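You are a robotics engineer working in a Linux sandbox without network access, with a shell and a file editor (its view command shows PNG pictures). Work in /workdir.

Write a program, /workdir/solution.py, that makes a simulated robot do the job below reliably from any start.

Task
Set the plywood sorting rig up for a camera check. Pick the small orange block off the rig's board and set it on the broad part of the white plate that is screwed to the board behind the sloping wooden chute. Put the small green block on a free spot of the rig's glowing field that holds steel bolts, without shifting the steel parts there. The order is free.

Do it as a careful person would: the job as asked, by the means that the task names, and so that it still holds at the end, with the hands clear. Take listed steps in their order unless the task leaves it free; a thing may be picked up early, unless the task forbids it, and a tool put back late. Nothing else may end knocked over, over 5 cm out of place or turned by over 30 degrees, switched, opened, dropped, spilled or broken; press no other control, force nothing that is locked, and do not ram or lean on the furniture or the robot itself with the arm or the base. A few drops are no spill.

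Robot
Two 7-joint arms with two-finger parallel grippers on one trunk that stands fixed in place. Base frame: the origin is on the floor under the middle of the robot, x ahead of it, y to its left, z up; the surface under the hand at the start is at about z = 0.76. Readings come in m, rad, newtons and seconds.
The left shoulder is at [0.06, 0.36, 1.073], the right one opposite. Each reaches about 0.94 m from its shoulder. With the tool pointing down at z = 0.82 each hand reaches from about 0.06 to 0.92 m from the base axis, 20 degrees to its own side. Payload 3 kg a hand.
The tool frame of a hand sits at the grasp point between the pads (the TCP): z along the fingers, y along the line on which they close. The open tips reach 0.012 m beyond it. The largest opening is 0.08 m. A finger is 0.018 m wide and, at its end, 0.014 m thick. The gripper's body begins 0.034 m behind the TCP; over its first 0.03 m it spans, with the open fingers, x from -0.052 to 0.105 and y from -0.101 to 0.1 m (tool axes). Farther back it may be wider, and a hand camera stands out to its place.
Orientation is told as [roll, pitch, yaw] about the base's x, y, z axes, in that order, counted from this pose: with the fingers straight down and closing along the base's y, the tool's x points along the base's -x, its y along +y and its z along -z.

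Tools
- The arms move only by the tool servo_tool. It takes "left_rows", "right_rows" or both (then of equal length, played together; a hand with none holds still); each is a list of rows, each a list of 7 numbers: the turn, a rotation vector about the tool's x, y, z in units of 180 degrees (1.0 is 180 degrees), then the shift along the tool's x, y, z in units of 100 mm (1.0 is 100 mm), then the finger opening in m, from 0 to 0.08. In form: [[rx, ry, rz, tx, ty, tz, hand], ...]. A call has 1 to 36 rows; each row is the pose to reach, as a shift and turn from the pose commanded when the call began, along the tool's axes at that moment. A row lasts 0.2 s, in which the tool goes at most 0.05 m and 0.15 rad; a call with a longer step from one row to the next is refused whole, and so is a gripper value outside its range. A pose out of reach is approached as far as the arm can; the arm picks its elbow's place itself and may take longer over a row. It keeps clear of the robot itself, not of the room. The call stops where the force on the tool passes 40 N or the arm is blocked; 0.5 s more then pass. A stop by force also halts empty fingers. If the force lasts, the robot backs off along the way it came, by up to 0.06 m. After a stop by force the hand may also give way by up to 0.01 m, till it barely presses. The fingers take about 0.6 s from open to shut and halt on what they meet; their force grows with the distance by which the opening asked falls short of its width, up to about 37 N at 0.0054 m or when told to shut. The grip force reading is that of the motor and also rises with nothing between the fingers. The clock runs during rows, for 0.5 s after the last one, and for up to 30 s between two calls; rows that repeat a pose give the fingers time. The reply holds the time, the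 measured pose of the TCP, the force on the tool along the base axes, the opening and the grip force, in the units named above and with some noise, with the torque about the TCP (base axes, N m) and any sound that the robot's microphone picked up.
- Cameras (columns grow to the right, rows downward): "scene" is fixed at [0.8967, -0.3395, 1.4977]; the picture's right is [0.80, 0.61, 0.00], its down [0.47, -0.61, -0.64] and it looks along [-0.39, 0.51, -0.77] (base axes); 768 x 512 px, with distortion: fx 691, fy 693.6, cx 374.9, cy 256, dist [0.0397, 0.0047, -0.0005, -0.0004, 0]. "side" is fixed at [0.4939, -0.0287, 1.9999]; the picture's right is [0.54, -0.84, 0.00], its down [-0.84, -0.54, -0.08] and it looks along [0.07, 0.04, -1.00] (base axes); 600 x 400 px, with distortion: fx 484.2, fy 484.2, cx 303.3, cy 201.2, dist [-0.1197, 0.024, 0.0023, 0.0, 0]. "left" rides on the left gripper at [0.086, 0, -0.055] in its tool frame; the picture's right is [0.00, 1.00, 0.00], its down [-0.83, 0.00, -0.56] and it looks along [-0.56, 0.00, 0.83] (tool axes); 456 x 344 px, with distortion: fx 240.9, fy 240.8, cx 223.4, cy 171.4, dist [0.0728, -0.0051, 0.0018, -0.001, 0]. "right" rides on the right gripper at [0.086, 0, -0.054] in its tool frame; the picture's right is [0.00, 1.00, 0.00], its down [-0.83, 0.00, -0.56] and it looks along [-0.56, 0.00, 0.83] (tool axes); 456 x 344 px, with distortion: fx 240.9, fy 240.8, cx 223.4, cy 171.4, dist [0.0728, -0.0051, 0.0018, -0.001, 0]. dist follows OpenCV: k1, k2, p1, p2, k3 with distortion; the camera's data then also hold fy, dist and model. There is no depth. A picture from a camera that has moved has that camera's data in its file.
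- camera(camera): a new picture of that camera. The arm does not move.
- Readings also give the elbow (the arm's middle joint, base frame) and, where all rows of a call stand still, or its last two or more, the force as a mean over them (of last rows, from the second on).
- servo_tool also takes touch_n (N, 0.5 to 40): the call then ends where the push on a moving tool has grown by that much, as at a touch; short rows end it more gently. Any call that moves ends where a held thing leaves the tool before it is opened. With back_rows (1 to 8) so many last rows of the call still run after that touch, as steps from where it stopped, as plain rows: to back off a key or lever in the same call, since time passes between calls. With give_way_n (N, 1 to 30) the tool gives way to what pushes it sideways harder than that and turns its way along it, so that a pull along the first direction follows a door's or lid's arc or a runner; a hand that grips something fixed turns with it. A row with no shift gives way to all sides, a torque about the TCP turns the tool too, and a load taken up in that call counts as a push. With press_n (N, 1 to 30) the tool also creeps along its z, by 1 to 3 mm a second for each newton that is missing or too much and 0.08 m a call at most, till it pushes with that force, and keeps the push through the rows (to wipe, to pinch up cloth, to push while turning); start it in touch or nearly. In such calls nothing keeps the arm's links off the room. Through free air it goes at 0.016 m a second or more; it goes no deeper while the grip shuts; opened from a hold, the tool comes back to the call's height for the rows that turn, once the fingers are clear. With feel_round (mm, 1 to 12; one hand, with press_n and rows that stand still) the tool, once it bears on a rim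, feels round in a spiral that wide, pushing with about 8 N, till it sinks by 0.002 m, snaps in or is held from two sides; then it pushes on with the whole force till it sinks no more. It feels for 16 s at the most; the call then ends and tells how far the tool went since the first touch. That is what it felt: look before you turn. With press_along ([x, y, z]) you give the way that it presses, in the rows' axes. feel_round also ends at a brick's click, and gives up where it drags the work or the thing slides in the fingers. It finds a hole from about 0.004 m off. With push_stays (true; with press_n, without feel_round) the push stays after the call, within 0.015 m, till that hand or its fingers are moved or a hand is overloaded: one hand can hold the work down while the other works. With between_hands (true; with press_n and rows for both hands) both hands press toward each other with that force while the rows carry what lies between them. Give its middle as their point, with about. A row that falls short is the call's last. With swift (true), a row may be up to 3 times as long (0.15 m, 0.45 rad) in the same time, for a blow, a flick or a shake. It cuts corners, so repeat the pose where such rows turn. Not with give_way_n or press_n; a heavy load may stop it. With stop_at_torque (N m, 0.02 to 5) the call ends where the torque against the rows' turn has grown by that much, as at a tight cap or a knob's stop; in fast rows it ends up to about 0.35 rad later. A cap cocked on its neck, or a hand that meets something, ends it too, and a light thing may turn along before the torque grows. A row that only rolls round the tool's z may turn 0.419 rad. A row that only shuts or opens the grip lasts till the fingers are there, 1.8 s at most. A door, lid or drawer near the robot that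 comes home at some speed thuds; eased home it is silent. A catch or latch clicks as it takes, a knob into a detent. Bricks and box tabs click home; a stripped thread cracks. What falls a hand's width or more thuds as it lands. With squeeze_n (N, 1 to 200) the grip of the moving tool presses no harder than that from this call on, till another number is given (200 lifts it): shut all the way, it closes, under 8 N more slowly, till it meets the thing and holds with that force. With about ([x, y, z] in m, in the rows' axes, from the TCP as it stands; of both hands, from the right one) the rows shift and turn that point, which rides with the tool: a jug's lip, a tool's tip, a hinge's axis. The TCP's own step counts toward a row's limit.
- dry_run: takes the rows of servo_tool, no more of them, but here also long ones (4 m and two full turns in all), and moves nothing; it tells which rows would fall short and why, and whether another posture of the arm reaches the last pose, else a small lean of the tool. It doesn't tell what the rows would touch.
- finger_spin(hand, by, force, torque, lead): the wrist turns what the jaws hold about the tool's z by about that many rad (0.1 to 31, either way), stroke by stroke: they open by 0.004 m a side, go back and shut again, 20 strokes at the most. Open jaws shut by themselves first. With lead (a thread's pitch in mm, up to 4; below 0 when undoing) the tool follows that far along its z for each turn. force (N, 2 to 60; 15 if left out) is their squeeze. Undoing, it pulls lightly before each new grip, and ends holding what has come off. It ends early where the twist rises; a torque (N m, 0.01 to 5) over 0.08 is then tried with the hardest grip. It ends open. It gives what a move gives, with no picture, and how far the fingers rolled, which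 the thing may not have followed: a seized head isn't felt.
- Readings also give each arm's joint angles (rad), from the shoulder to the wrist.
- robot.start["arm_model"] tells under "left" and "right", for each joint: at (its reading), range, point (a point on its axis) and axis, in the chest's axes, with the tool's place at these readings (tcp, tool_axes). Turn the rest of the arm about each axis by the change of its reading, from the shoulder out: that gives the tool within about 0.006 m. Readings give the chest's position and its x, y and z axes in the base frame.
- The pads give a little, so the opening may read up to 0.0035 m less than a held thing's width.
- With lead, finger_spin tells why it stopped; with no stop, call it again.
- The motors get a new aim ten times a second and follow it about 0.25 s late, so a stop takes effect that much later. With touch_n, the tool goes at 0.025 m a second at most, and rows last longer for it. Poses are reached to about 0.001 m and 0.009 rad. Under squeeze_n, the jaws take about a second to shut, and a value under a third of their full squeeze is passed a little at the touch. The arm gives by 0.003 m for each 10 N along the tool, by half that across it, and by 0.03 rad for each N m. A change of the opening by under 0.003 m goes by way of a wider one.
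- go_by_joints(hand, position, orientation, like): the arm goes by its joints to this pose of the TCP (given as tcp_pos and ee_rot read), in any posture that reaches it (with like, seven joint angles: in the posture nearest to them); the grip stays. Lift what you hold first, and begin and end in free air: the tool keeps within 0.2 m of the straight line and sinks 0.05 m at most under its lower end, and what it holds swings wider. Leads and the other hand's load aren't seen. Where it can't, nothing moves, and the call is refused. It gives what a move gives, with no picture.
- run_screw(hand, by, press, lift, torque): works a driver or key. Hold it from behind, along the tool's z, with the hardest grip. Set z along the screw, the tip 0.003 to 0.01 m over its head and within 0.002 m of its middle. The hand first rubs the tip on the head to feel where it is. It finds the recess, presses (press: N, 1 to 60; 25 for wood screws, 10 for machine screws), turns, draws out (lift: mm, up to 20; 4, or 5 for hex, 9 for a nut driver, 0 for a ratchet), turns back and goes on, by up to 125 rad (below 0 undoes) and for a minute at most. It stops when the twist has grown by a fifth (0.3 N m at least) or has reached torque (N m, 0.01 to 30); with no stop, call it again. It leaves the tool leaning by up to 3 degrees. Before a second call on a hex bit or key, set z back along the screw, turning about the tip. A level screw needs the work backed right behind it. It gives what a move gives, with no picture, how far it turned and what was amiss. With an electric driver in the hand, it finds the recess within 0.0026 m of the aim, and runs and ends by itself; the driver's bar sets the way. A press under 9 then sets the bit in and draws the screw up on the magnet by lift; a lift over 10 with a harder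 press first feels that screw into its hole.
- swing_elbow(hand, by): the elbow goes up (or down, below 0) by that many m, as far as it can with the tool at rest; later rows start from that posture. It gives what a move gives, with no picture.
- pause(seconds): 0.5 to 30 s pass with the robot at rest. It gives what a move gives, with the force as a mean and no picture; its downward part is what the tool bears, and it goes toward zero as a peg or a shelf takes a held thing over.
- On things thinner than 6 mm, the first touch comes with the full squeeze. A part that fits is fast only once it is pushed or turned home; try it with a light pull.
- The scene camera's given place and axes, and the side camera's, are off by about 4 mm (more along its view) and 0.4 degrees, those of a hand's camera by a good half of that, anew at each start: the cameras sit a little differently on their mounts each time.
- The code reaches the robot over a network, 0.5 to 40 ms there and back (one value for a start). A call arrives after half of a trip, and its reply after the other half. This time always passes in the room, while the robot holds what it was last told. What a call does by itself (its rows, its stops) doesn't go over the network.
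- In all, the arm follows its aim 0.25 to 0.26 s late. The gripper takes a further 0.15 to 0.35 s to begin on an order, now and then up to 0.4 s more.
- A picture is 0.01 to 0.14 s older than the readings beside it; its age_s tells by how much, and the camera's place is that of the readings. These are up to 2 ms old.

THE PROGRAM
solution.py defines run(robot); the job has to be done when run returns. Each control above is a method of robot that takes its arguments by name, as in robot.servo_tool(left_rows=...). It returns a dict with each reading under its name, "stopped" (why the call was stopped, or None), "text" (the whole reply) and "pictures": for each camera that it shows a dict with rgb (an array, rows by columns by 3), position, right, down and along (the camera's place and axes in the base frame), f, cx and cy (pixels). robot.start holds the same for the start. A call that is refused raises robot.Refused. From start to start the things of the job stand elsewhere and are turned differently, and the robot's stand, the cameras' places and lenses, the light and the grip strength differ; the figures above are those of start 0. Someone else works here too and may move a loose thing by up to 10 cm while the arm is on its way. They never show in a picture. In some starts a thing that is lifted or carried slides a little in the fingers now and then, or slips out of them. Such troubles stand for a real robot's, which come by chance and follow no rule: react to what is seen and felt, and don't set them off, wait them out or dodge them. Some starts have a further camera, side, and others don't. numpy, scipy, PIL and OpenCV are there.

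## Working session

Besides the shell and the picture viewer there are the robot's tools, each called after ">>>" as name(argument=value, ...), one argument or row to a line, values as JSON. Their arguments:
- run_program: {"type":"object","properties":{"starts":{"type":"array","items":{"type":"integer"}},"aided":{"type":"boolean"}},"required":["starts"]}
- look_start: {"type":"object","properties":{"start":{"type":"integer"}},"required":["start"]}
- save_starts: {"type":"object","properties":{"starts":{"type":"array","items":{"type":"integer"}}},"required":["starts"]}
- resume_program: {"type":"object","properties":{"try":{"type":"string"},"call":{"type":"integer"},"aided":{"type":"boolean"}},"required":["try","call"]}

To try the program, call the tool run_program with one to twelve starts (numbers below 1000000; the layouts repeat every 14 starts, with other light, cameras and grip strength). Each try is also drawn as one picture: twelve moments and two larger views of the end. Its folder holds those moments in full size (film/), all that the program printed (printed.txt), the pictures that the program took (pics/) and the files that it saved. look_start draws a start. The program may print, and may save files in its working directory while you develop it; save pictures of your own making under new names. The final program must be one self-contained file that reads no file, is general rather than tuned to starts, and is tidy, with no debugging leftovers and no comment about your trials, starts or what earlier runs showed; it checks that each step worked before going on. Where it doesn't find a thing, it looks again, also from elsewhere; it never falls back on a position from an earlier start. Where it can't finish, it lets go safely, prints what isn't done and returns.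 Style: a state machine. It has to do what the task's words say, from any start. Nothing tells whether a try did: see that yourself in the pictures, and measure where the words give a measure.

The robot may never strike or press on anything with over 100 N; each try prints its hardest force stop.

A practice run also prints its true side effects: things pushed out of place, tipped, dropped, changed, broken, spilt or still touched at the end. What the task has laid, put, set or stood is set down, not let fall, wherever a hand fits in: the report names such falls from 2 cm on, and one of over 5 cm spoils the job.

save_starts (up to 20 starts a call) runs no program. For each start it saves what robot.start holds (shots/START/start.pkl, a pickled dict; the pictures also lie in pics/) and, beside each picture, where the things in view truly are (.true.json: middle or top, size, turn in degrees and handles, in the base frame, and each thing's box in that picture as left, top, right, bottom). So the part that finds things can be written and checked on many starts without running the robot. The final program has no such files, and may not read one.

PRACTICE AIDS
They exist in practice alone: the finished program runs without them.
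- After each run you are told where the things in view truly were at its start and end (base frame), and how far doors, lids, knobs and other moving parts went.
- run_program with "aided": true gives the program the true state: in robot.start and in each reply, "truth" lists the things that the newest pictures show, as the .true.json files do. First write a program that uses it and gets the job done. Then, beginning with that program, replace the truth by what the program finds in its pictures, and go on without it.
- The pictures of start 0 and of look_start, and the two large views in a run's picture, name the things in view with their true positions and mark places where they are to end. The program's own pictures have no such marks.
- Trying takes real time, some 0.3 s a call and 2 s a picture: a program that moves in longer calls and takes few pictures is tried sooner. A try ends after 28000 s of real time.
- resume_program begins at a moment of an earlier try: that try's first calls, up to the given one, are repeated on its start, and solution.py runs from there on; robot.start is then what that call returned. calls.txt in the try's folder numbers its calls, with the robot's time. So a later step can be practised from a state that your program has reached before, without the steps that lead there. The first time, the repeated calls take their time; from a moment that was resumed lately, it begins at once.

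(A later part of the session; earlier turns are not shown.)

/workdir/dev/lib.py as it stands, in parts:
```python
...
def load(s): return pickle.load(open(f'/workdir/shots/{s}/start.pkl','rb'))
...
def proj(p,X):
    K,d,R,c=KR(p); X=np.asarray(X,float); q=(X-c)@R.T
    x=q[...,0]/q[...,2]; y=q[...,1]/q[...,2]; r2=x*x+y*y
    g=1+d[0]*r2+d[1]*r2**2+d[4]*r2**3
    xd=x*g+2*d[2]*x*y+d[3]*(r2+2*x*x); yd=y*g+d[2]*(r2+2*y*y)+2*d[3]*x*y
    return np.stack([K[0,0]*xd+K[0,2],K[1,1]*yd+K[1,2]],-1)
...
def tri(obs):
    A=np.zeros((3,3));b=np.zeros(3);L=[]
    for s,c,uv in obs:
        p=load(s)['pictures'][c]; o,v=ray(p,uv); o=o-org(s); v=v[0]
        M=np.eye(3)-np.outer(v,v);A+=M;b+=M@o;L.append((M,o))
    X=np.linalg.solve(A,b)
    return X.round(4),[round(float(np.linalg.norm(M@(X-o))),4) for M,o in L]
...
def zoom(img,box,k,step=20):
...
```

View /tmp/o.png

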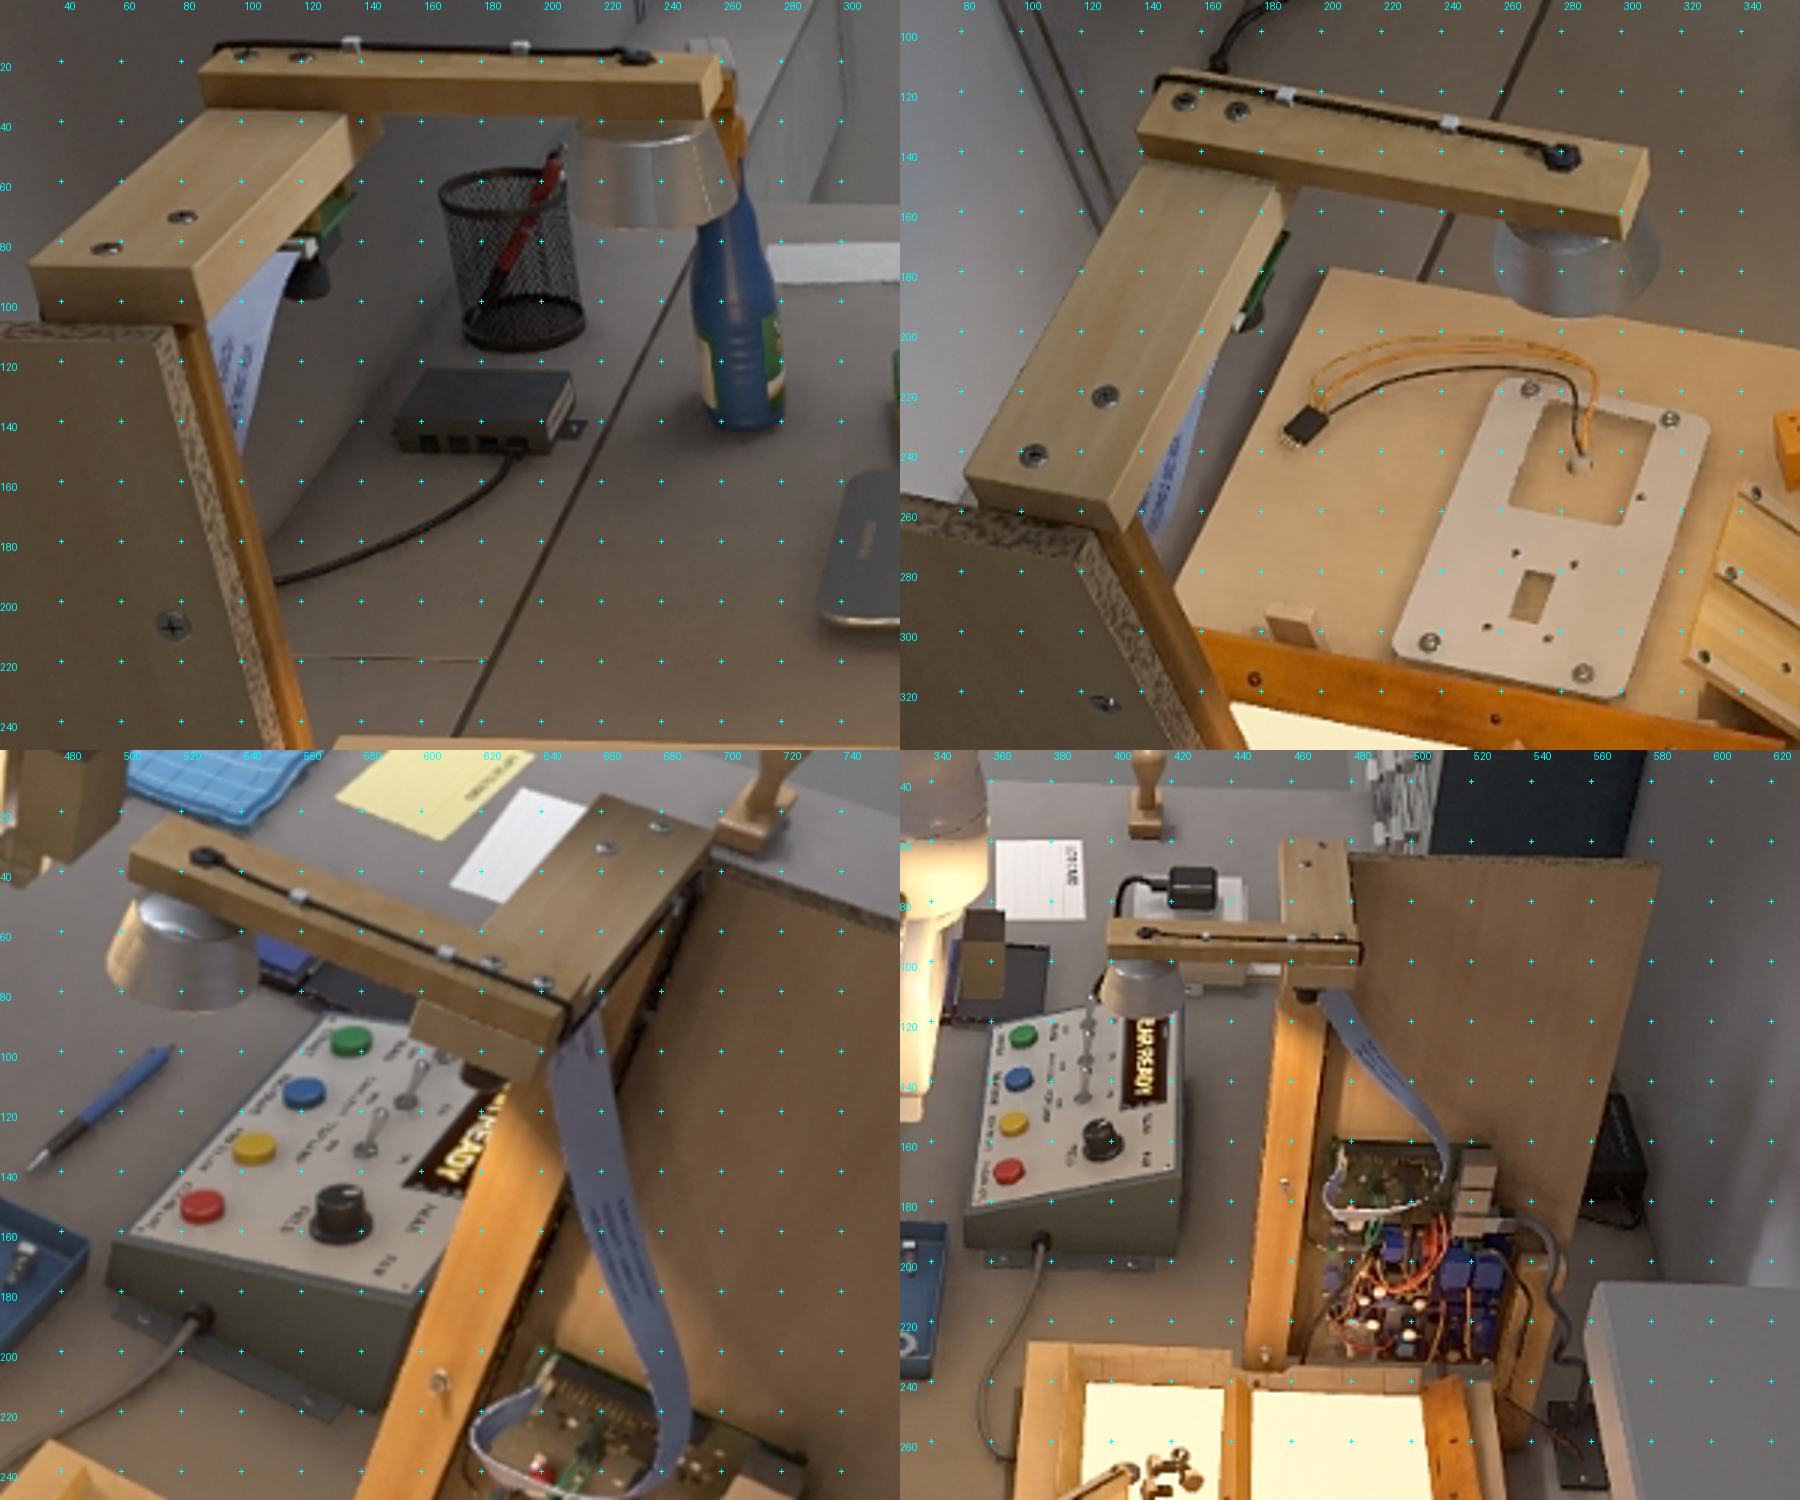

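```bash
cd /workdir/dev; python3 - <<'E'
from lib import *
B={2:(20,0,0,0),3:(60,90,900,0),0:(460,0,0,750),13:(330,30,900,750)}
def o(s,x,y):
    b=B[s]; return (s,'scene',(b[0]+(x-b[2])/3-.5,b[1]+(y-b[3])/3-.5))
print('lamp nut',tri([o(2,636,55),o(3,1562,157),o(0,205,857),o(13,1146,932)]))
print('boom tip +y top',tri([o(2,700,83),o(3,1620,214),o(0,165,816),o(13,1110,919)]))
print('boom tip -y top',tri([o(2,720,55),o(3,1648,149),o(0,130,851),o(13,1107,945)]))
print('boom tip +y bottom',tri([o(2,702,120),o(3,1620,240)]))
print('boom root +y top',tri([o(2,198,70),o(3,1136,130)]))
print('beam far end near corner top',tri([o(2,192,268),o(3,1108,502),o(0,601,794),o(13,1281,841)]))
print('beam far end far corner top',tri([o(2,28,265),o(3,964,477),o(0,715,838),o(13,1343,841)]))
print('beam near end bottom near corner',tri([o(0,408,1033),o(13,1284,987)]))
print('lamp bottom centre',tri([o(2,652,208),o(3,1577,258),o(0,182,965),o(13,1141,997)]))
print('panel top near corner',tri([o(2,155,337),o(3,1073,563)]))
E
python3 - <<'E'
from lib import *
W=Image.new('RGB',(1800,1500))
L=[(2,'scene',(130,240,355,490)),(3,'scene',(180,200,405,450)),(0,'scene',(350,210,575,460)),(10,'scene',(380,210,605,460))]
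for i,(s,c,b) in enumerate(L):
    b=(b[0],b[1]+20,b[2],b[1]+207)
    img=load(s)['pictures'][c]['rgb']; img=(255*(img/255.)**.9).astype(np.uint8)
    print(s,b)
    W.paste(zoom(img,b,4),((i%2)*900,(i//2)*750))
W.save('/tmp/o.png')
E
```

```text
lamp nut (array([-0.0216, -0.0284,  1.1857]), [0.0061, 0.0111, 0.0078, 0.0091])
boom tip +y top (array([-0.0392, -0.0162,  1.184 ]), [0.0054, 0.0114, 0.009, 0.0088])
boom tip -y top (array([-0.0394, -0.037 ,  1.1839]), [0.0057, 0.0112, 0.008, 0.0094])
boom tip +y bottom (array([-0.0383,  0.0031,  1.1878]), [0.0037, 0.0037])
boom root +y top (array([0.0725, 0.004 , 1.1969]), [0.0024, 0.0024])
beam far end near corner top (array([0.0443, 0.0796, 1.1747]), [0.0061, 0.0094, 0.008, 0.0112])
beam far end far corner top (array([0.076 , 0.0806, 1.1744]), [0.0067, 0.009, 0.0067, 0.0108])
beam near end bottom near corner (array([ 0.0401, -0.0425,  1.1653]), [0.0067, 0.0067])
lamp bottom centre (array([-0.0219, -0.0279,  1.1505]), [0.0048, 0.0112, 0.009, 0.0099])
panel top near corner (array([0.0498, 0.1004, 1.1753]), [0.0024, 0.0024])
2 (130, 260, 355, 447)
3 (180, 220, 405, 407)
0 (350, 230, 575, 417)
10 (380, 230, 605, 417)
```

View /tmp/o.png

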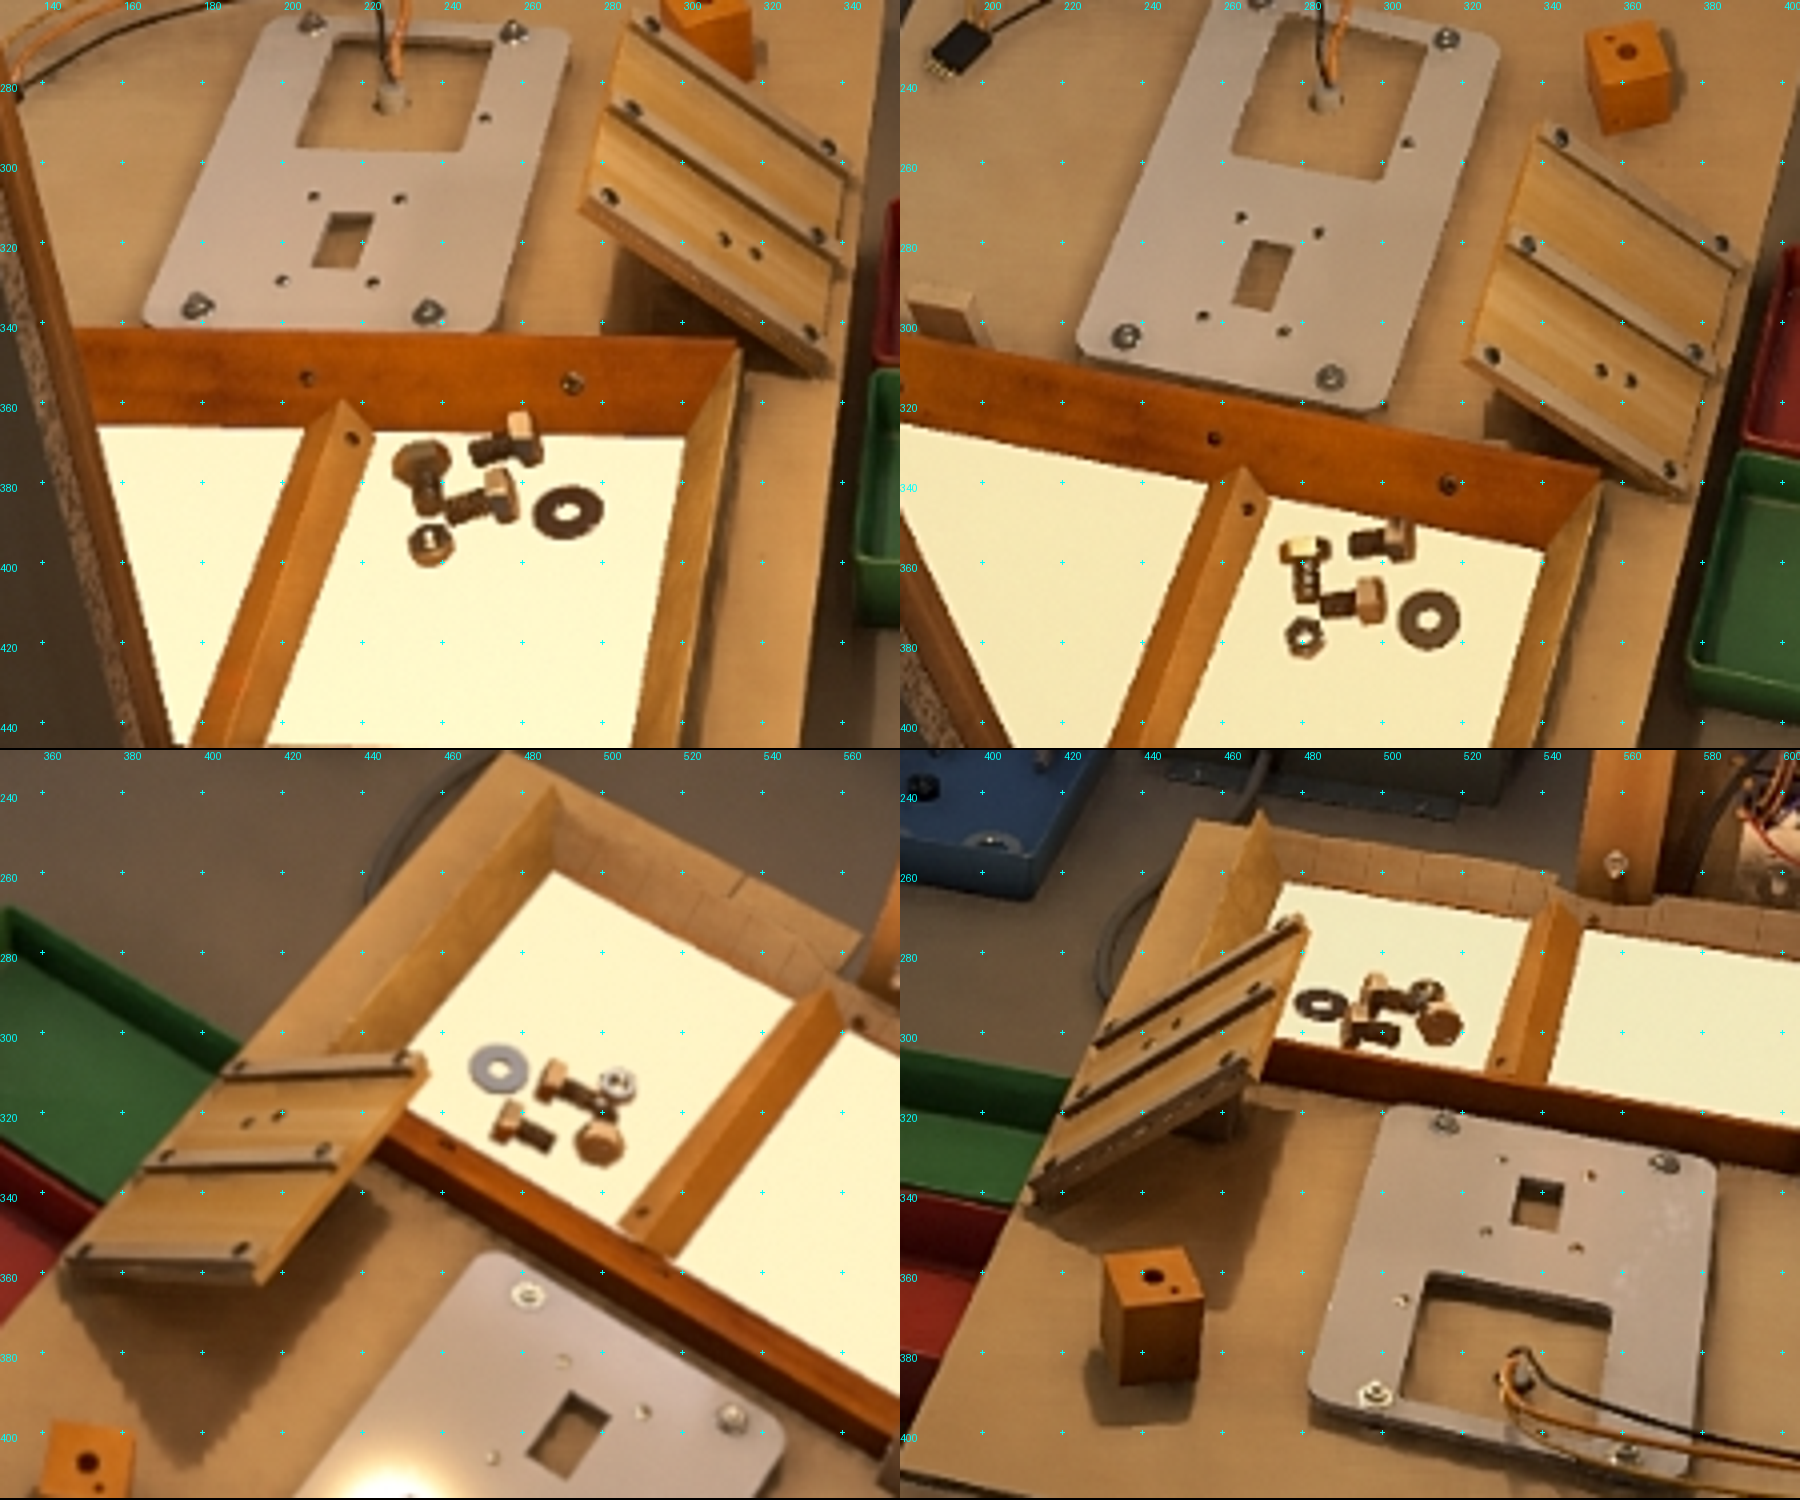

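```bash
cd /workdir/dev; python3 - <<'E'
from lib import *
B={2:(130,260,0,0),3:(180,220,900,0),0:(350,230,0,750),10:(380,230,900,750)}
def o(s,x,y):
    b=B[s]; return (s,'scene',(b[0]+(x-b[2])/4-.5,b[1]+(y-b[3])/4-.5))
print('chute top +y screw',tri([o(2,609,196),o(3,1492,355),o(0,402,1057),o(10,1289,923)]))
print('chute top -y screw',tri([o(2,652,25),o(3,1560,138),o(0,241,1248),o(10,1228,1061)]))
print('chute low +y screw',tri([o(2,811,332),o(3,1670,469),o(0,240,1067),o(10,1112,1028)]))
print('chute low -y screw',tri([o(2,828,146),o(3,1721,244),o(0,84,1251),o(10,1049,1167)]))
print('tray near right top',tri([o(2,740,342),o(3,1600,470)]))
print('tray near left top',tri([o(0,553,786),o(10,1262,812)]))
print('field near left',tri([o(0,553,870),o(10,1284,882)]))
print('field near right',tri([o(2,685,436),o(3,1543,549)]))
print('divider right top',tri([o(2,343,402),o(3,1243,467)]))
print('divider left top',tri([o(0,834,988),o(10,1557,898)]))
print('plate screw near +y',tri([o(2,428,312),o(3,1331,378),o(0,527,1296),o(10,1444,1123)]))
print('plate screw far +y',tri([o(2,197,305),o(3,1127,336),o(0,732,1416),o(10,1664,1162)]))
print('orange top',tri([o(3,1627,51),o(0,87,1463),o(10,1153,1276)]))
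E
```

```text
chute top +y screw (array([-0.0237, -0.079 ,  0.88  ]), [0.0036, 0.011, 0.0116, 0.0042])
chute top -y screw (array([-0.0245, -0.1547,  0.879 ]), [0.0044, 0.0123, 0.011, 0.0033])
chute low +y screw (array([-0.0743, -0.0807,  0.8335]), [0.0034, 0.0123, 0.0119, 0.0034])
chute low -y screw (array([-0.0725, -0.1584,  0.8347]), [0.004, 0.0133, 0.0116, 0.0029])
tray near right top (array([-0.0546, -0.0561,  0.8566]), [0.0059, 0.0059])
tray near left top (array([-0.0598,  0.0575,  0.8412]), [0.0072, 0.0072])
field near left (array([-0.0478,  0.042 ,  0.8237]), [0.0072, 0.0072])
field near right (array([-0.0425, -0.0367,  0.8418]), [0.0054, 0.0054])
divider right top (array([ 0.0444, -0.0399,  0.8476]), [0.0049, 0.0049])
divider left top (array([0.0439, 0.0501, 0.8288]), [0.0063, 0.0063])
plate screw near +y (array([ 0.0307, -0.0909,  0.8274]), [0.0037, 0.0116, 0.0113, 0.0028])
plate screw far +y (array([ 0.0937, -0.0902,  0.8281]), [0.0042, 0.0108, 0.0109, 0.0037])
orange top (array([-0.0297, -0.2116,  0.8434]), [0.0112, 0.0121, 0.0012])
```

```bash
cd /workdir/dev; cat > kin.py <<'E'
import numpy as np
from scipy.spatial.transform import Rotation as Rot
class Arm:
    def __init__(s,start,hand):
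        m=start['arm_model'][hand]; A=np.array(start['chest axes'],float).T; c=np.array(start['chest position'],float)
        s.q0=np.array(m['at']); s.rng=np.array(m['range']); s.pt=np.array(m['point'])@A.T+c; s.ax=np.array(m['axis'])@A.T
        s.ax/=np.linalg.norm(s.ax,axis=1)[:,None]
        s.tcp=A@np.array(m['tcp'])+c; s.R0=A@np.array(m['tool_axes']).T
    def chain(s,q):
        R=np.eye(3);t=np.zeros(3);P=[];W=[]
        for i in range(7):
            P.append(R@s.pt[i]+t);W.append(R@s.ax[i])
            r=Rot.from_rotvec(s.ax[i]*(q[i]-s.q0[i])).as_matrix()
            t=t+R@(s.pt[i]-r@s.pt[i]);R=R@r
        return np.array(P),np.array(W),R@s.tcp+t,R@s.R0
E
python3 - <<'E'
from lib import *
from kin import *
W=Image.new('RGB',(1800,1500))
def tool_zoom(s,hand,k=3):
    d=load(s);p=d['pictures']['scene'];a=Arm(d,hand);P,Wx,t,R=a.chain(a.q0)
    c=proj(p,t+R@[0,0,-.07]); b=(int(c[0])-150,int(c[1])-135); b=(b[0],b[1],b[0]+300,b[1]+250)
    img=(255*(p['rgb']/255.)**.6).astype(np.uint8)
    im=zoom(img,b,k); dr=ImageDraw.Draw(im)
    def line(A,B,col):
        u=(proj(p,np.array([t+R@A,t+R@B]))-b[:2]+.5)*k; dr.line([tuple(u[0]),tuple(u[1])],fill=col)
    def box(lo,hi,col):
        for ax in range(3):
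            for i in (0,1):
                for j in (0,1):
                    A=np.zeros(3);B=np.zeros(3);o=[x for x in range(3) if x!=ax]
                    A[ax]=lo[ax];B[ax]=hi[ax]
                    A[o[0]]=B[o[0]]=(lo,hi)[i][o[0]];A[o[1]]=B[o[1]]=(lo,hi)[j][o[1]]
                    line(A,B,col)
    box((-.02,-.1,-.1),(.02,.1,-.034),'yellow')
    box((-.052,-.02,-.085),(-.025,.02,-.04),'red')
    box((-.009,-.054,-.034),(.009,-.04,.012),'lime')
    line(np.array([0,0,0]),np.array([.086,0,-.055]),'red')
    print(s,hand,b)
    return im
for i,(s,h) in enumerate([(12,'right'),(7,'right'),(2,'left'),(10,'right')]):
    W.paste(tool_zoom(s,h),((i%2)*900,(i//2)*750))
W.save('/tmp/o.png')
E
```

```text
12 right (229, 51, 529, 301)
7 right (166, 150, 466, 400)
2 left (464, 61, 764, 311)
10 right (-9, 13, 291, 263)
```

View /tmp/o.png

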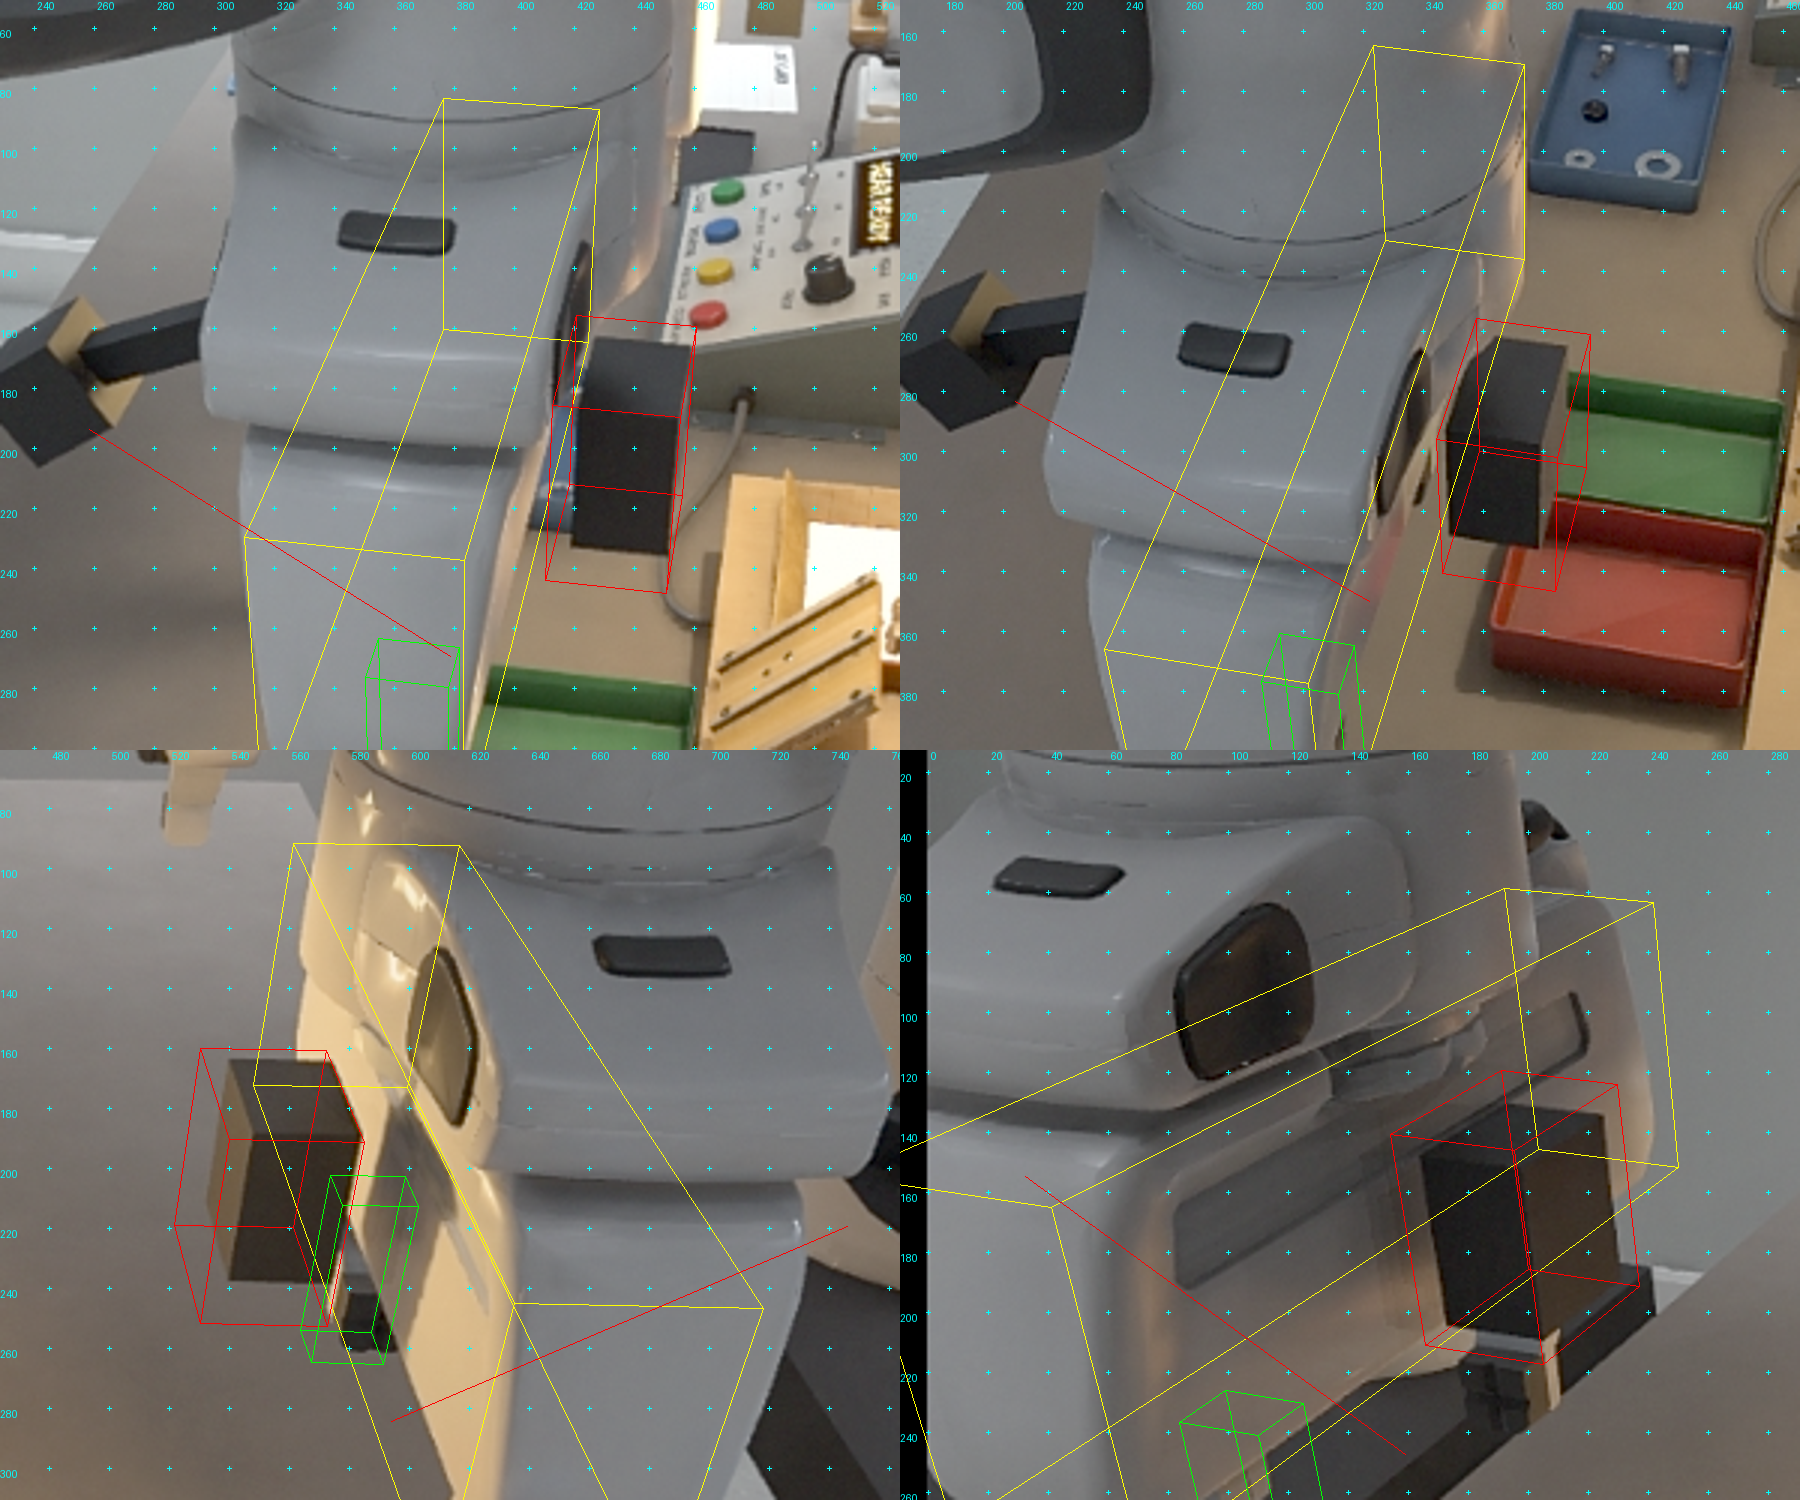

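```bash
cd /workdir; cat > solution.py <<'E'
import numpy as np, pickle
from scipy.spatial.transform import Rotation as Rot
DOWN=np.diag([-1.,1,-1])
def tool(az,lean,flip=True):
    return (Rot.from_euler('z',az,degrees=True)*Rot.from_euler('y',-lean,degrees=True)*Rot.from_euler('z',180*flip,degrees=True)).as_matrix()@DOWN
def run(robot):
    st={'r':robot.start}; log=[]
    def pose(h):
        r=st['r']; return np.array(r[h+'_tcp_pos']),Rot.from_euler('xyz',r[h+'_ee_rot']).as_matrix()@DOWN
    def rows(h,p,R,op,v=.04):
        p0,R0=pose(h); d=R0.T@(np.array(p)-p0); w=Rot.from_matrix(R0.T@R).as_rotvec()
        n=int(max(np.linalg.norm(d)/v,np.linalg.norm(w)/.13))+1
        return [[*(w*k/n/np.pi),*(d*k/n*10),op] for k in range(1,n+1)]
    def go(h,p,R,op=.08,**kw):
        r=robot.servo_tool(**{h+'_rows':rows(h,p,R,op)},**kw); st['r']=r; log.append(r)
        print(h,np.round(p,3),'->',r[h+'_tcp_pos'],r[h+'_ee_rot'],r[h+'_joint angles'],r['stopped'],list(r['pictures']),r['clock']); return r
    def cam(c):
        r=robot.camera(camera=c); log.append(r); return r
    T={t['name']:t for t in robot.start['truth']}
    o=np.array(T['near light field']['top'])*[1,1,0]
    r=robot.servo_tool(left_rows=[[0,0,k/9*.9,0,0,0,.08] for k in range(1,10)],right_rows=[[0,0,-k/9*.9,0,0,0,.08] for k in range(1,10)]); st['r']=r
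    print(r['text']); print({k:v for k,v in r.items() if k not in('text','pictures','truth')})
    go('left',[.45,.3,1.03],tool(0,20))
    go('right',[.5,-.2,1.0],tool(20,35))
    d=robot.dry_run(right_rows=rows('right',o+[.084,-.13,.846],tool(25,35),.08)); print(d)
    d=robot.dry_run(right_rows=rows('right',o+[.15,-.13,.846],tool(25,35),.08)); print(d)
    go('right',o+[-.028,-.211,.93],tool(28,35)); r=cam('right'); print(r.keys(), r['text']); cam('scene'); cam('side')
    go('right',o+[.04,-.15,.93],tool(25,35)); cam('right'); cam('scene'); cam('side')
    go('right',o+[.084,-.13,.88],tool(25,35),.03); cam('right'); cam('scene'); cam('side');cam('left')
    go('right',o+[-.028,-.211,.93],tool(28,35))
    go('right',[.4,-.45,1.03],tool(0,20))
    go('left',o+[-.15,.02,.95],tool(-10,25)); cam('left')
    go('left',o+[-.04,.02,.93],tool(-10,30)); cam('left'); cam('scene'); cam('side');cam('right')
    go('left',o+[-.15,.02,.95],tool(-10,25))
    g=np.array(T['green test block']['centre'])
    go('left',g+[-.02,0,.15],tool(-10,20)); cam('left'); cam('scene'); cam('side');cam('right')
    pickle.dump([robot.start]+log,open('log.pkl','wb'))
E
```

```text
(no output)
```

>>> run_program(
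  starts=[1],
  aided=true,
)

```text
start 1: the program ran to its end; ended at 25 s after 33 calls; force stops 0; side effects: none; picture: runs/002_start1/film.png
truly, at the start (base frame, m): small orange block middle [0.752, -0.068, 0.833], turned -62.0 degrees; white seat plate top [0.86, 0.023, 0.827], turned -90.0 degrees; green test block middle [0.628, -0.128, 0.771], turned -61.0 degrees; near light field top [0.78, 0.143, 0.82], turned -90.0 degrees; undersize washer middle [0.569, 0.278, 0.765], turned -90.0 degrees; large washer middle [0.61, 0.28, 0.765], turned -90.0 degrees; black hex nut middle [0.57, 0.317, 0.767], turned -70.0 degrees; blue goods tray middle [0.59, 0.32, 0.771], turned -90.0 degrees; green pass tray middle [0.644, 0.065, 0.774], turned -90.0 degrees; thin hex bolt middle [0.566, 0.358, 0.768], turned -12.0 degrees; grey console cable middle [0.685, 0.265, 0.765]; long hex bolt middle [0.61, 0.36, 0.769], turned 10.0 degrees; small washer middle [0.765, 0.119, 0.821], turned -90.0 degrees; red reject tray middle [0.644, -0.012, 0.774], turned -90.0 degrees; short hex bolt middle [0.787, 0.121, 0.826], turned 104.0 degrees; short hex bolt middle [0.784, 0.101, 0.826], turned 103.0 degrees
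truly, at the end (base frame, m): small orange block middle [0.752, -0.068, 0.833], turned -62.0 degrees; white seat plate top [0.86, 0.023, 0.827], turned -90.0 degrees; green test block middle [0.628, -0.128, 0.771], turned -61.0 degrees; near light field top [0.78, 0.143, 0.82], turned -90.0 degrees; red reject tray middle [0.644, -0.012, 0.774], turned -90.0 degrees; green pass tray middle [0.644, 0.065, 0.774], turned -90.0 degrees; short hex bolt middle [0.784, 0.101, 0.826], turned 103.0 degrees; orange loom wire middle [0.897, -0.073, 0.836]; black loom wire middle [0.895, -0.066, 0.835]; small washer middle [0.765, 0.119, 0.821], turned -90.0 degrees; yellow loom wire middle [0.903, -0.079, 0.834]; flat digital scale middle [0.7, -0.39, 0.769], turned -90.0 degrees; short hex bolt middle [0.787, 0.121, 0.826], turned 104.0 degrees; short hex bolt middle [0.802, 0.115, 0.826], turned -161.0 degrees; flat digital scale tare button middle [0.614, -0.445, 0.779], slid to -0.0 (shut 0.0, open 0.002); small hex nut middle [0.797, 0.133, 0.823], turned -55.0 degrees
truly, parts that move: flat digital scale tare button slides from 0 (shut) to 2 (open) mm: -0 at the start, -0 to -0 on the way, -0 at the end; clear lot key slides from 0 (shut) to 4 (open) mm: -0 at the start, -0 to -0 on the way, -0 at the end; add to lot key slides from 0 (shut) to 4 (open) mm: -0 at the start, -0 to -0 on the way, -0 at the end
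766]}, {'name': 'long hex bolt', 'centre': [0.61, 0.36, 0.769], 'size': [0.015, 0.013, 0.025], 'yaw': 10.0, 'tilt': 98, 'foot_top_z': [0.761, 0.778]}, {'name': 'red reject tray', 'centre': [0.644, -0.012, 0.774], 'size': [0.074, 0.104, 0.028], 'yaw': -90.0, 'tilt': 0, 'foot_top_z': [0.76, 0.788]}, {'name': 'clear lot key', 'centre': [0.675, 0.419, 0.804], 'handles': [[0.674, 0.419, 0.809]], 'moves': 'slides', 'axis': [0.28, 0.0, -0.96], 'now': -0.0, 'shut_open': [0.0, 0.004]}, {'name': 'flat digital scale tare button', 'centre': [0.614, -0.445, 0.779], 'handles': [[0.614, -0.445, 0.781]], 'moves': 'slides', 'axis': [0.0, 0.0, -1.0], 'now': -0.0, 'shut_open': [0.0, 0.002]}, {'name': 'grey console cable', 'centre': [0.685, 0.265, 0.765], 'corners': [[0.714, 0.175, 0.772], [0.7, 0.376, 0.774], [0.7, 0.376, 0.774], [0.687, 0.182, 0.767]], 'top_z': 0.774}, {'name': 'pen', 'centre': [0.575, 0.5, 0.765], 'size': [0.142, 0.012, 0.01], 'yaw': -94.0, 'tilt': 0, 'foot_top_z': [0.76, 0.77]}, {'name': 'flat digital scale', 'centre': [0.7, -0.39, 0.769], 'size': [0.17, 0.22, 0.018], 'yaw': -90.0, 'tilt': 0, 'foot_top_z': [0.76, 0.778]}], 'pictures': {}}
right [ 0.752 -0.068  0.93 ] -> [0.7534, -0.0673, 0.9291] [0.0, 0.606, -2.651] [0.29, 0.613, 0.119, 1.815, 0.016, 0.115, -3.279] None [] 8.4
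dict_keys(['stopped', 'text', 'taken', 'truth', 'pictures']) taken
right [ 0.82  -0.007  0.93 ] -> [0.8191, -0.0087, 0.9309] [-0.005, 0.611, -2.71] [0.417, 0.848, 0.019, 1.382, -0.024, 0.298, -3.128] None [] 9.7
right [0.864 0.013 0.88 ] -> [0.8644, 0.0144, 0.8808] [0.007, 0.616, -2.702] [0.424, 1.164, 0.021, 0.937, -0.044, 0.426, -3.117] None [] 11.3
right [ 0.752 -0.068  0.93 ] -> [0.7523, -0.0677, 0.9294] [0.0, 0.609, -2.653] [0.283, 0.611, 0.126, 1.822, -0.003, 0.106, -3.264] None [] 13.5
right [ 0.4  -0.45  1.03] -> [0.3994, -0.4526, 1.0308] [-0.003, 0.349, 3.141] [-0.134, -0.766, -0.194, 2.964, -0.054, 0.6, -3.402] None [] 17.8
left [0.63  0.163 0.95 ] -> [0.6296, 0.1624, 0.9498] [-0.003, 0.436, 2.969] [0.36, 0.209, -0.044, 2.304, -0.274, 0.206, -2.738] None [] 19.8
left [0.74  0.163 0.93 ] -> [0.74, 0.1629, 0.9316] [0.005, 0.52, 2.965] [0.25, 0.494, 0.016, 1.955, -0.248, 0.18, -2.826] None [] 20.9
left [0.63  0.163 0.95 ] -> [0.6316, 0.1631, 0.9491] [0.0, 0.445, 2.964] [0.304, 0.213, 0.003, 2.302, -0.305, 0.194, -2.724] None [] 22.4
left [ 0.608 -0.128  0.921] -> [0.6091, -0.1273, 0.9196] [-0.005, 0.347, 2.967] [0.749, 0.613, -0.003, 1.674, -0.342, 0.59, -2.309] None [] 24.6
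```

```bash
cd /workdir; ls runs/002_start1 runs/002_start1/pics; cut -c1-900 runs/002_start1/printed.txt | head -60; cat runs/002_start1/calls.txt | cut -c1-150 | head -40
```

```text
runs/002_start1:
calls.txt
film
film.png
log.pkl
pics
printed.txt
solution.py

runs/002_start1/pics:
000_left.json
000_left.png
000_right.json
000_right.png
000_scene.json
000_scene.png
000_side.json
000_side.png
008_right.json
008_right.png
009_scene.json
009_scene.png
010_side.json
010_side.png
012_right.json
012_right.png
013_scene.json
013_scene.png
014_side.json
014_side.png
016_right.json
016_right.png
017_scene.json
017_scene.png
018_side.json
018_side.png
019_left.json
019_left.png
024_left.json
024_left.png
026_left.json
026_left.png
027_scene.json
027_scene.png
028_side.json
028_side.png
029_right.json
029_right.png
032_left.json
032_left.png
033_scene.json
033_scene.png
034_side.json
034_side.png
035_right.json
035_right.png
clock: 2.4
left_tcp_pos: [0.5121, 0.1828, 0.9855]
left_ee_rot: [-0.003, 0.0, -2.835]
left_force: [-0.2, 1.1, 0.4]
left_torque: [-0.04, -0.02, 0.03]
left_opening: 0.0801
left_grip_force: 0.2
left_joint angles: [0.358, -0.068, 0.016, 2.389, -0.002, 0.822, -2.459]
left_elbow: [0.1152, 0.3391, 1.3929]
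right_tcp_pos: [0.4763, -0.251, 1.0089]
right_ee_rot: [0.002, 0.002, 2.836]
right_force: [0.5, -0.6, 0.2]
right_torque: [-0.03, 0.01, -0.04]
right_opening: 0.0801
right_grip_force: 0.1
right_joint angles: [0.471, -0.278, -0.213, 2.539, -0.079, 0.874, -2.519]
right_elbow: [0.0593, -0.3776, 1.3977]
left joints allow a turn about the tool's z of: [1.047, -4.538]
right joints allow a turn about the tool's z of: [4.712, -1.222]
chest position: [-0.0001, 0.0002, 1.0731]
chest axes: [[1.0, 0.0, 0.0], [0.0, 1.0, 0.0], [0.0, 0.0, 1.0]]
{'stopped': None, 'clock': 2.4, 'left_tcp_pos': [0.5121, 0.1828, 0.9855], 'left_ee_rot': [-0.003, 0.0, -2.835], 'left_force': [-0.2, 1.1, 0.4], 'left_torque': [-0.04, -0.02, 0.03], 'left_opening': 0.0801, 'left_grip_force': 0.2, 'left_joint angles': [0.358, -0.068, 0.016, 2.389, -0.002, 0.822, -2.459], 'left_elbow': [0.1152, 0.3391, 1.3929], 'right_tcp_pos': [0.4763, -0.251, 1.0089], 'right_ee_rot': [0.002, 0.002, 2.836], 'right_force': [0.5, -0.6, 0.2], 'right_torque': [-0.03, 0.01, -0.04], 'right_opening': 0.0801, 'right_grip_force': 0.1, 'right_joint angles': [0.471, -0.278, -0.213, 2.539, -0.079, 0.874, -2.519], 'right_elbow': [0.0593, -0.3776, 1.3977], "left joints allow a turn about the tool's z of": [1.047, -4.538], "right joints allow a turn about the tool's z of": [4.712, -1.222], 'chest position': [-0.0001, 0.0002, 1.0731], 'chest axes': [[1.0, 0.0, 0.0], [0.0, 1.0, 0.0], [0.0,
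left [0.45 0.3  1.03] -> [0.4486, 0.299, 1.0305] [0.005, 0.351, -3.136] [0.267, -0.586, -0.124, 2.857, -0.232, 0.529, -2.805] None [] 3.7
right [ 0.5 -0.2  1. ] -> [0.4986, -0.1992, 1.0006] [-0.002, 0.611, -2.791] [0.445, -0.25, -0.188, 2.812, -0.419, -0.035, -2.822] None [] 5.6
{'stopped': None, 'text': 'every row is in reach', 'every row is in reach': '', 'truth': [{'name': 'small orange block', 'centre': [0.752, -0.068, 0.833], 'size': [0.022, 0.022, 0.027], 'yaw': -62.0, 'tilt': 0, 'foot_top_z': [0.82, 0.847]}, {'name': 'white seat plate', 'top': [0.86, 0.023, 0.827], 'size': [0.072, 0.056], 'yaw': -90.0}, {'name': 'green test block', 'centre': [0.628, -0.128, 0.771], 'size': [0.022, 0.022, 0.022], 'yaw': -61.0, 'tilt': 0, 'foot_top_z': [0.76, 0.782]}, {'name': 'near light field', 'top': [0.78, 0.143, 0.82], 'size': [0.1, 0.078], 'yaw': -90.0}, {'name': 'black hex nut', 'centre': [0.57, 0.317, 0.767], 'size': [0.015, 0.013, 0.006], 'yaw': -70.0, 'tilt': 0, 'foot_top_z': [0.764, 0.77]}, {'name': 'undersize washer', 'centre': [0.569, 0.278, 0.765], 'size': [0.016, 0.016, 0.002], 'yaw': -90.0, 'tilt': 0, 'foot_top_z': [0.764, 0.766]}, {'name': 'thin hex bolt', 
{'stopped': None, 'text': 'right hand would fall short: row 12, 13 (row 12: the arm is stretched; short by 0.007 m and 0.0 rad; no clear posture reaches the last pose from here)', 'right hand would fall short': 'row 12, 13 (row 12: the arm is stretched; short by 0.007 m and 0.0 rad; no clear posture reaches the last pose from here)', 'truth': [{'name': 'small orange block', 'centre': [0.752, -0.068, 0.833], 'size': [0.022, 0.022, 0.027], 'yaw': -62.0, 'tilt': 0, 'foot_top_z': [0.82, 0.847]}, {'name': 'white seat plate', 'top': [0.86, 0.023, 0.827], 'size': [0.072, 0.056], 'yaw': -90.0}, {'name': 'green test block',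 'centre': [0.628, -0.128, 0.771], 'size': [0.022, 0.022, 0.022], 'yaw': -61.0, 'tilt': 0, 'foot_top_z': [0.76, 0.782]}, {'name': 'near light field', 'top': [0.78, 0.143, 0.82], 'size': [0.1, 0.078], 'yaw': -90.0}, {'name': 'black hex nut', 'centre': [0.57, 0.317, 0.767], 'size
right [ 0.752 -0.068  0.93 ] -> [0.7534, -0.0673, 0.9291] [0.0, 0.606, -2.651] [0.29, 0.613, 0.119, 1.815, 0.016, 0.115, -3.279] None [] 8.4
dict_keys(['stopped', 'text', 'taken', 'truth', 'pictures']) taken
right [ 0.82  -0.007  0.93 ] -> [0.8191, -0.0087, 0.9309] [-0.005, 0.611, -2.71] [0.417, 0.848, 0.019, 1.382, -0.024, 0.298, -3.128] None [] 9.7
right [0.864 0.013 0.88 ] -> [0.8644, 0.0144, 0.8808] [0.007, 0.616, -2.702] [0.424, 1.164, 0.021, 0.937, -0.044, 0.426, -3.117] None [] 11.3
right [ 0.752 -0.068  0.93 ] -> [0.7523, -0.0677, 0.9294] [0.0, 0.609, -2.653] [0.283, 0.611, 0.126, 1.822, -0.003, 0.106, -3.264] None [] 13.5
right [ 0.4  -0.45  1.03] -> [0.3994, -0.4526, 1.0308] [-0.003, 0.349, 3.141] [-0.134, -0.766, -0.194, 2.964, -0.054, 0.6, -3.402] None [] 17.8
left [0.63  0.163 0.95 ] -> [0.6296, 0.1624, 0.9498] [-0.003, 0.436, 2.969] [0.36, 0.209, -0.044, 2.304, -0.274, 0.206, -2.738] None [] 19.8
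left [0.74  0.163 0.93 ] -> [0.74, 0.1629, 0.9316] [0.005, 0.52, 2.965] [0.25, 0.494, 0.016, 1.955, -0.248, 0.18, -2.826] None [] 20.9
left [0.63  0.163 0.95 ] -> [0.6316, 0.1631, 0.9491] [0.0, 0.445, 2.964] [0.304, 0.213, 0.003, 2.302, -0.305, 0.194, -2.724] None [] 22.4
left [ 0.608 -0.128  0.921] -> [0.6091, -0.1273, 0.9196] [-0.005, 0.347, 2.967] [0.749, 0.613, -0.003, 1.674, -0.342, 0.59, -2.309] None [] 24.6
1 2.4 s servo_tool
2 3.7 s servo_tool
3 5.6 s servo_tool
4 5.7 s dry_run
5 5.7 s dry_run
6 8.4 s servo_tool
7 8.5 s camera
8 8.5 s camera
9 8.6 s camera
10 9.7 s servo_tool
11 9.7 s camera
12 9.8 s camera
13 9.8 s camera
14 11.3 s servo_tool
15 11.3 s camera
16 11.3 s camera
17 11.4 s camera
18 11.4 s camera
19 13.5 s servo_tool
20 17.8 s servo_tool
21 19.8 s servo_tool
22 19.8 s camera
23 20.9 s servo_tool
24 21.0 s camera
25 21.0 s camera
26 21.1 s camera
27 21.1 s camera
28 22.4 s servo_tool
29 24.6 s servo_tool
30 24.6 s camera
31 24.7 s camera
32 24.7 s camera
33 24.8 s camera
```

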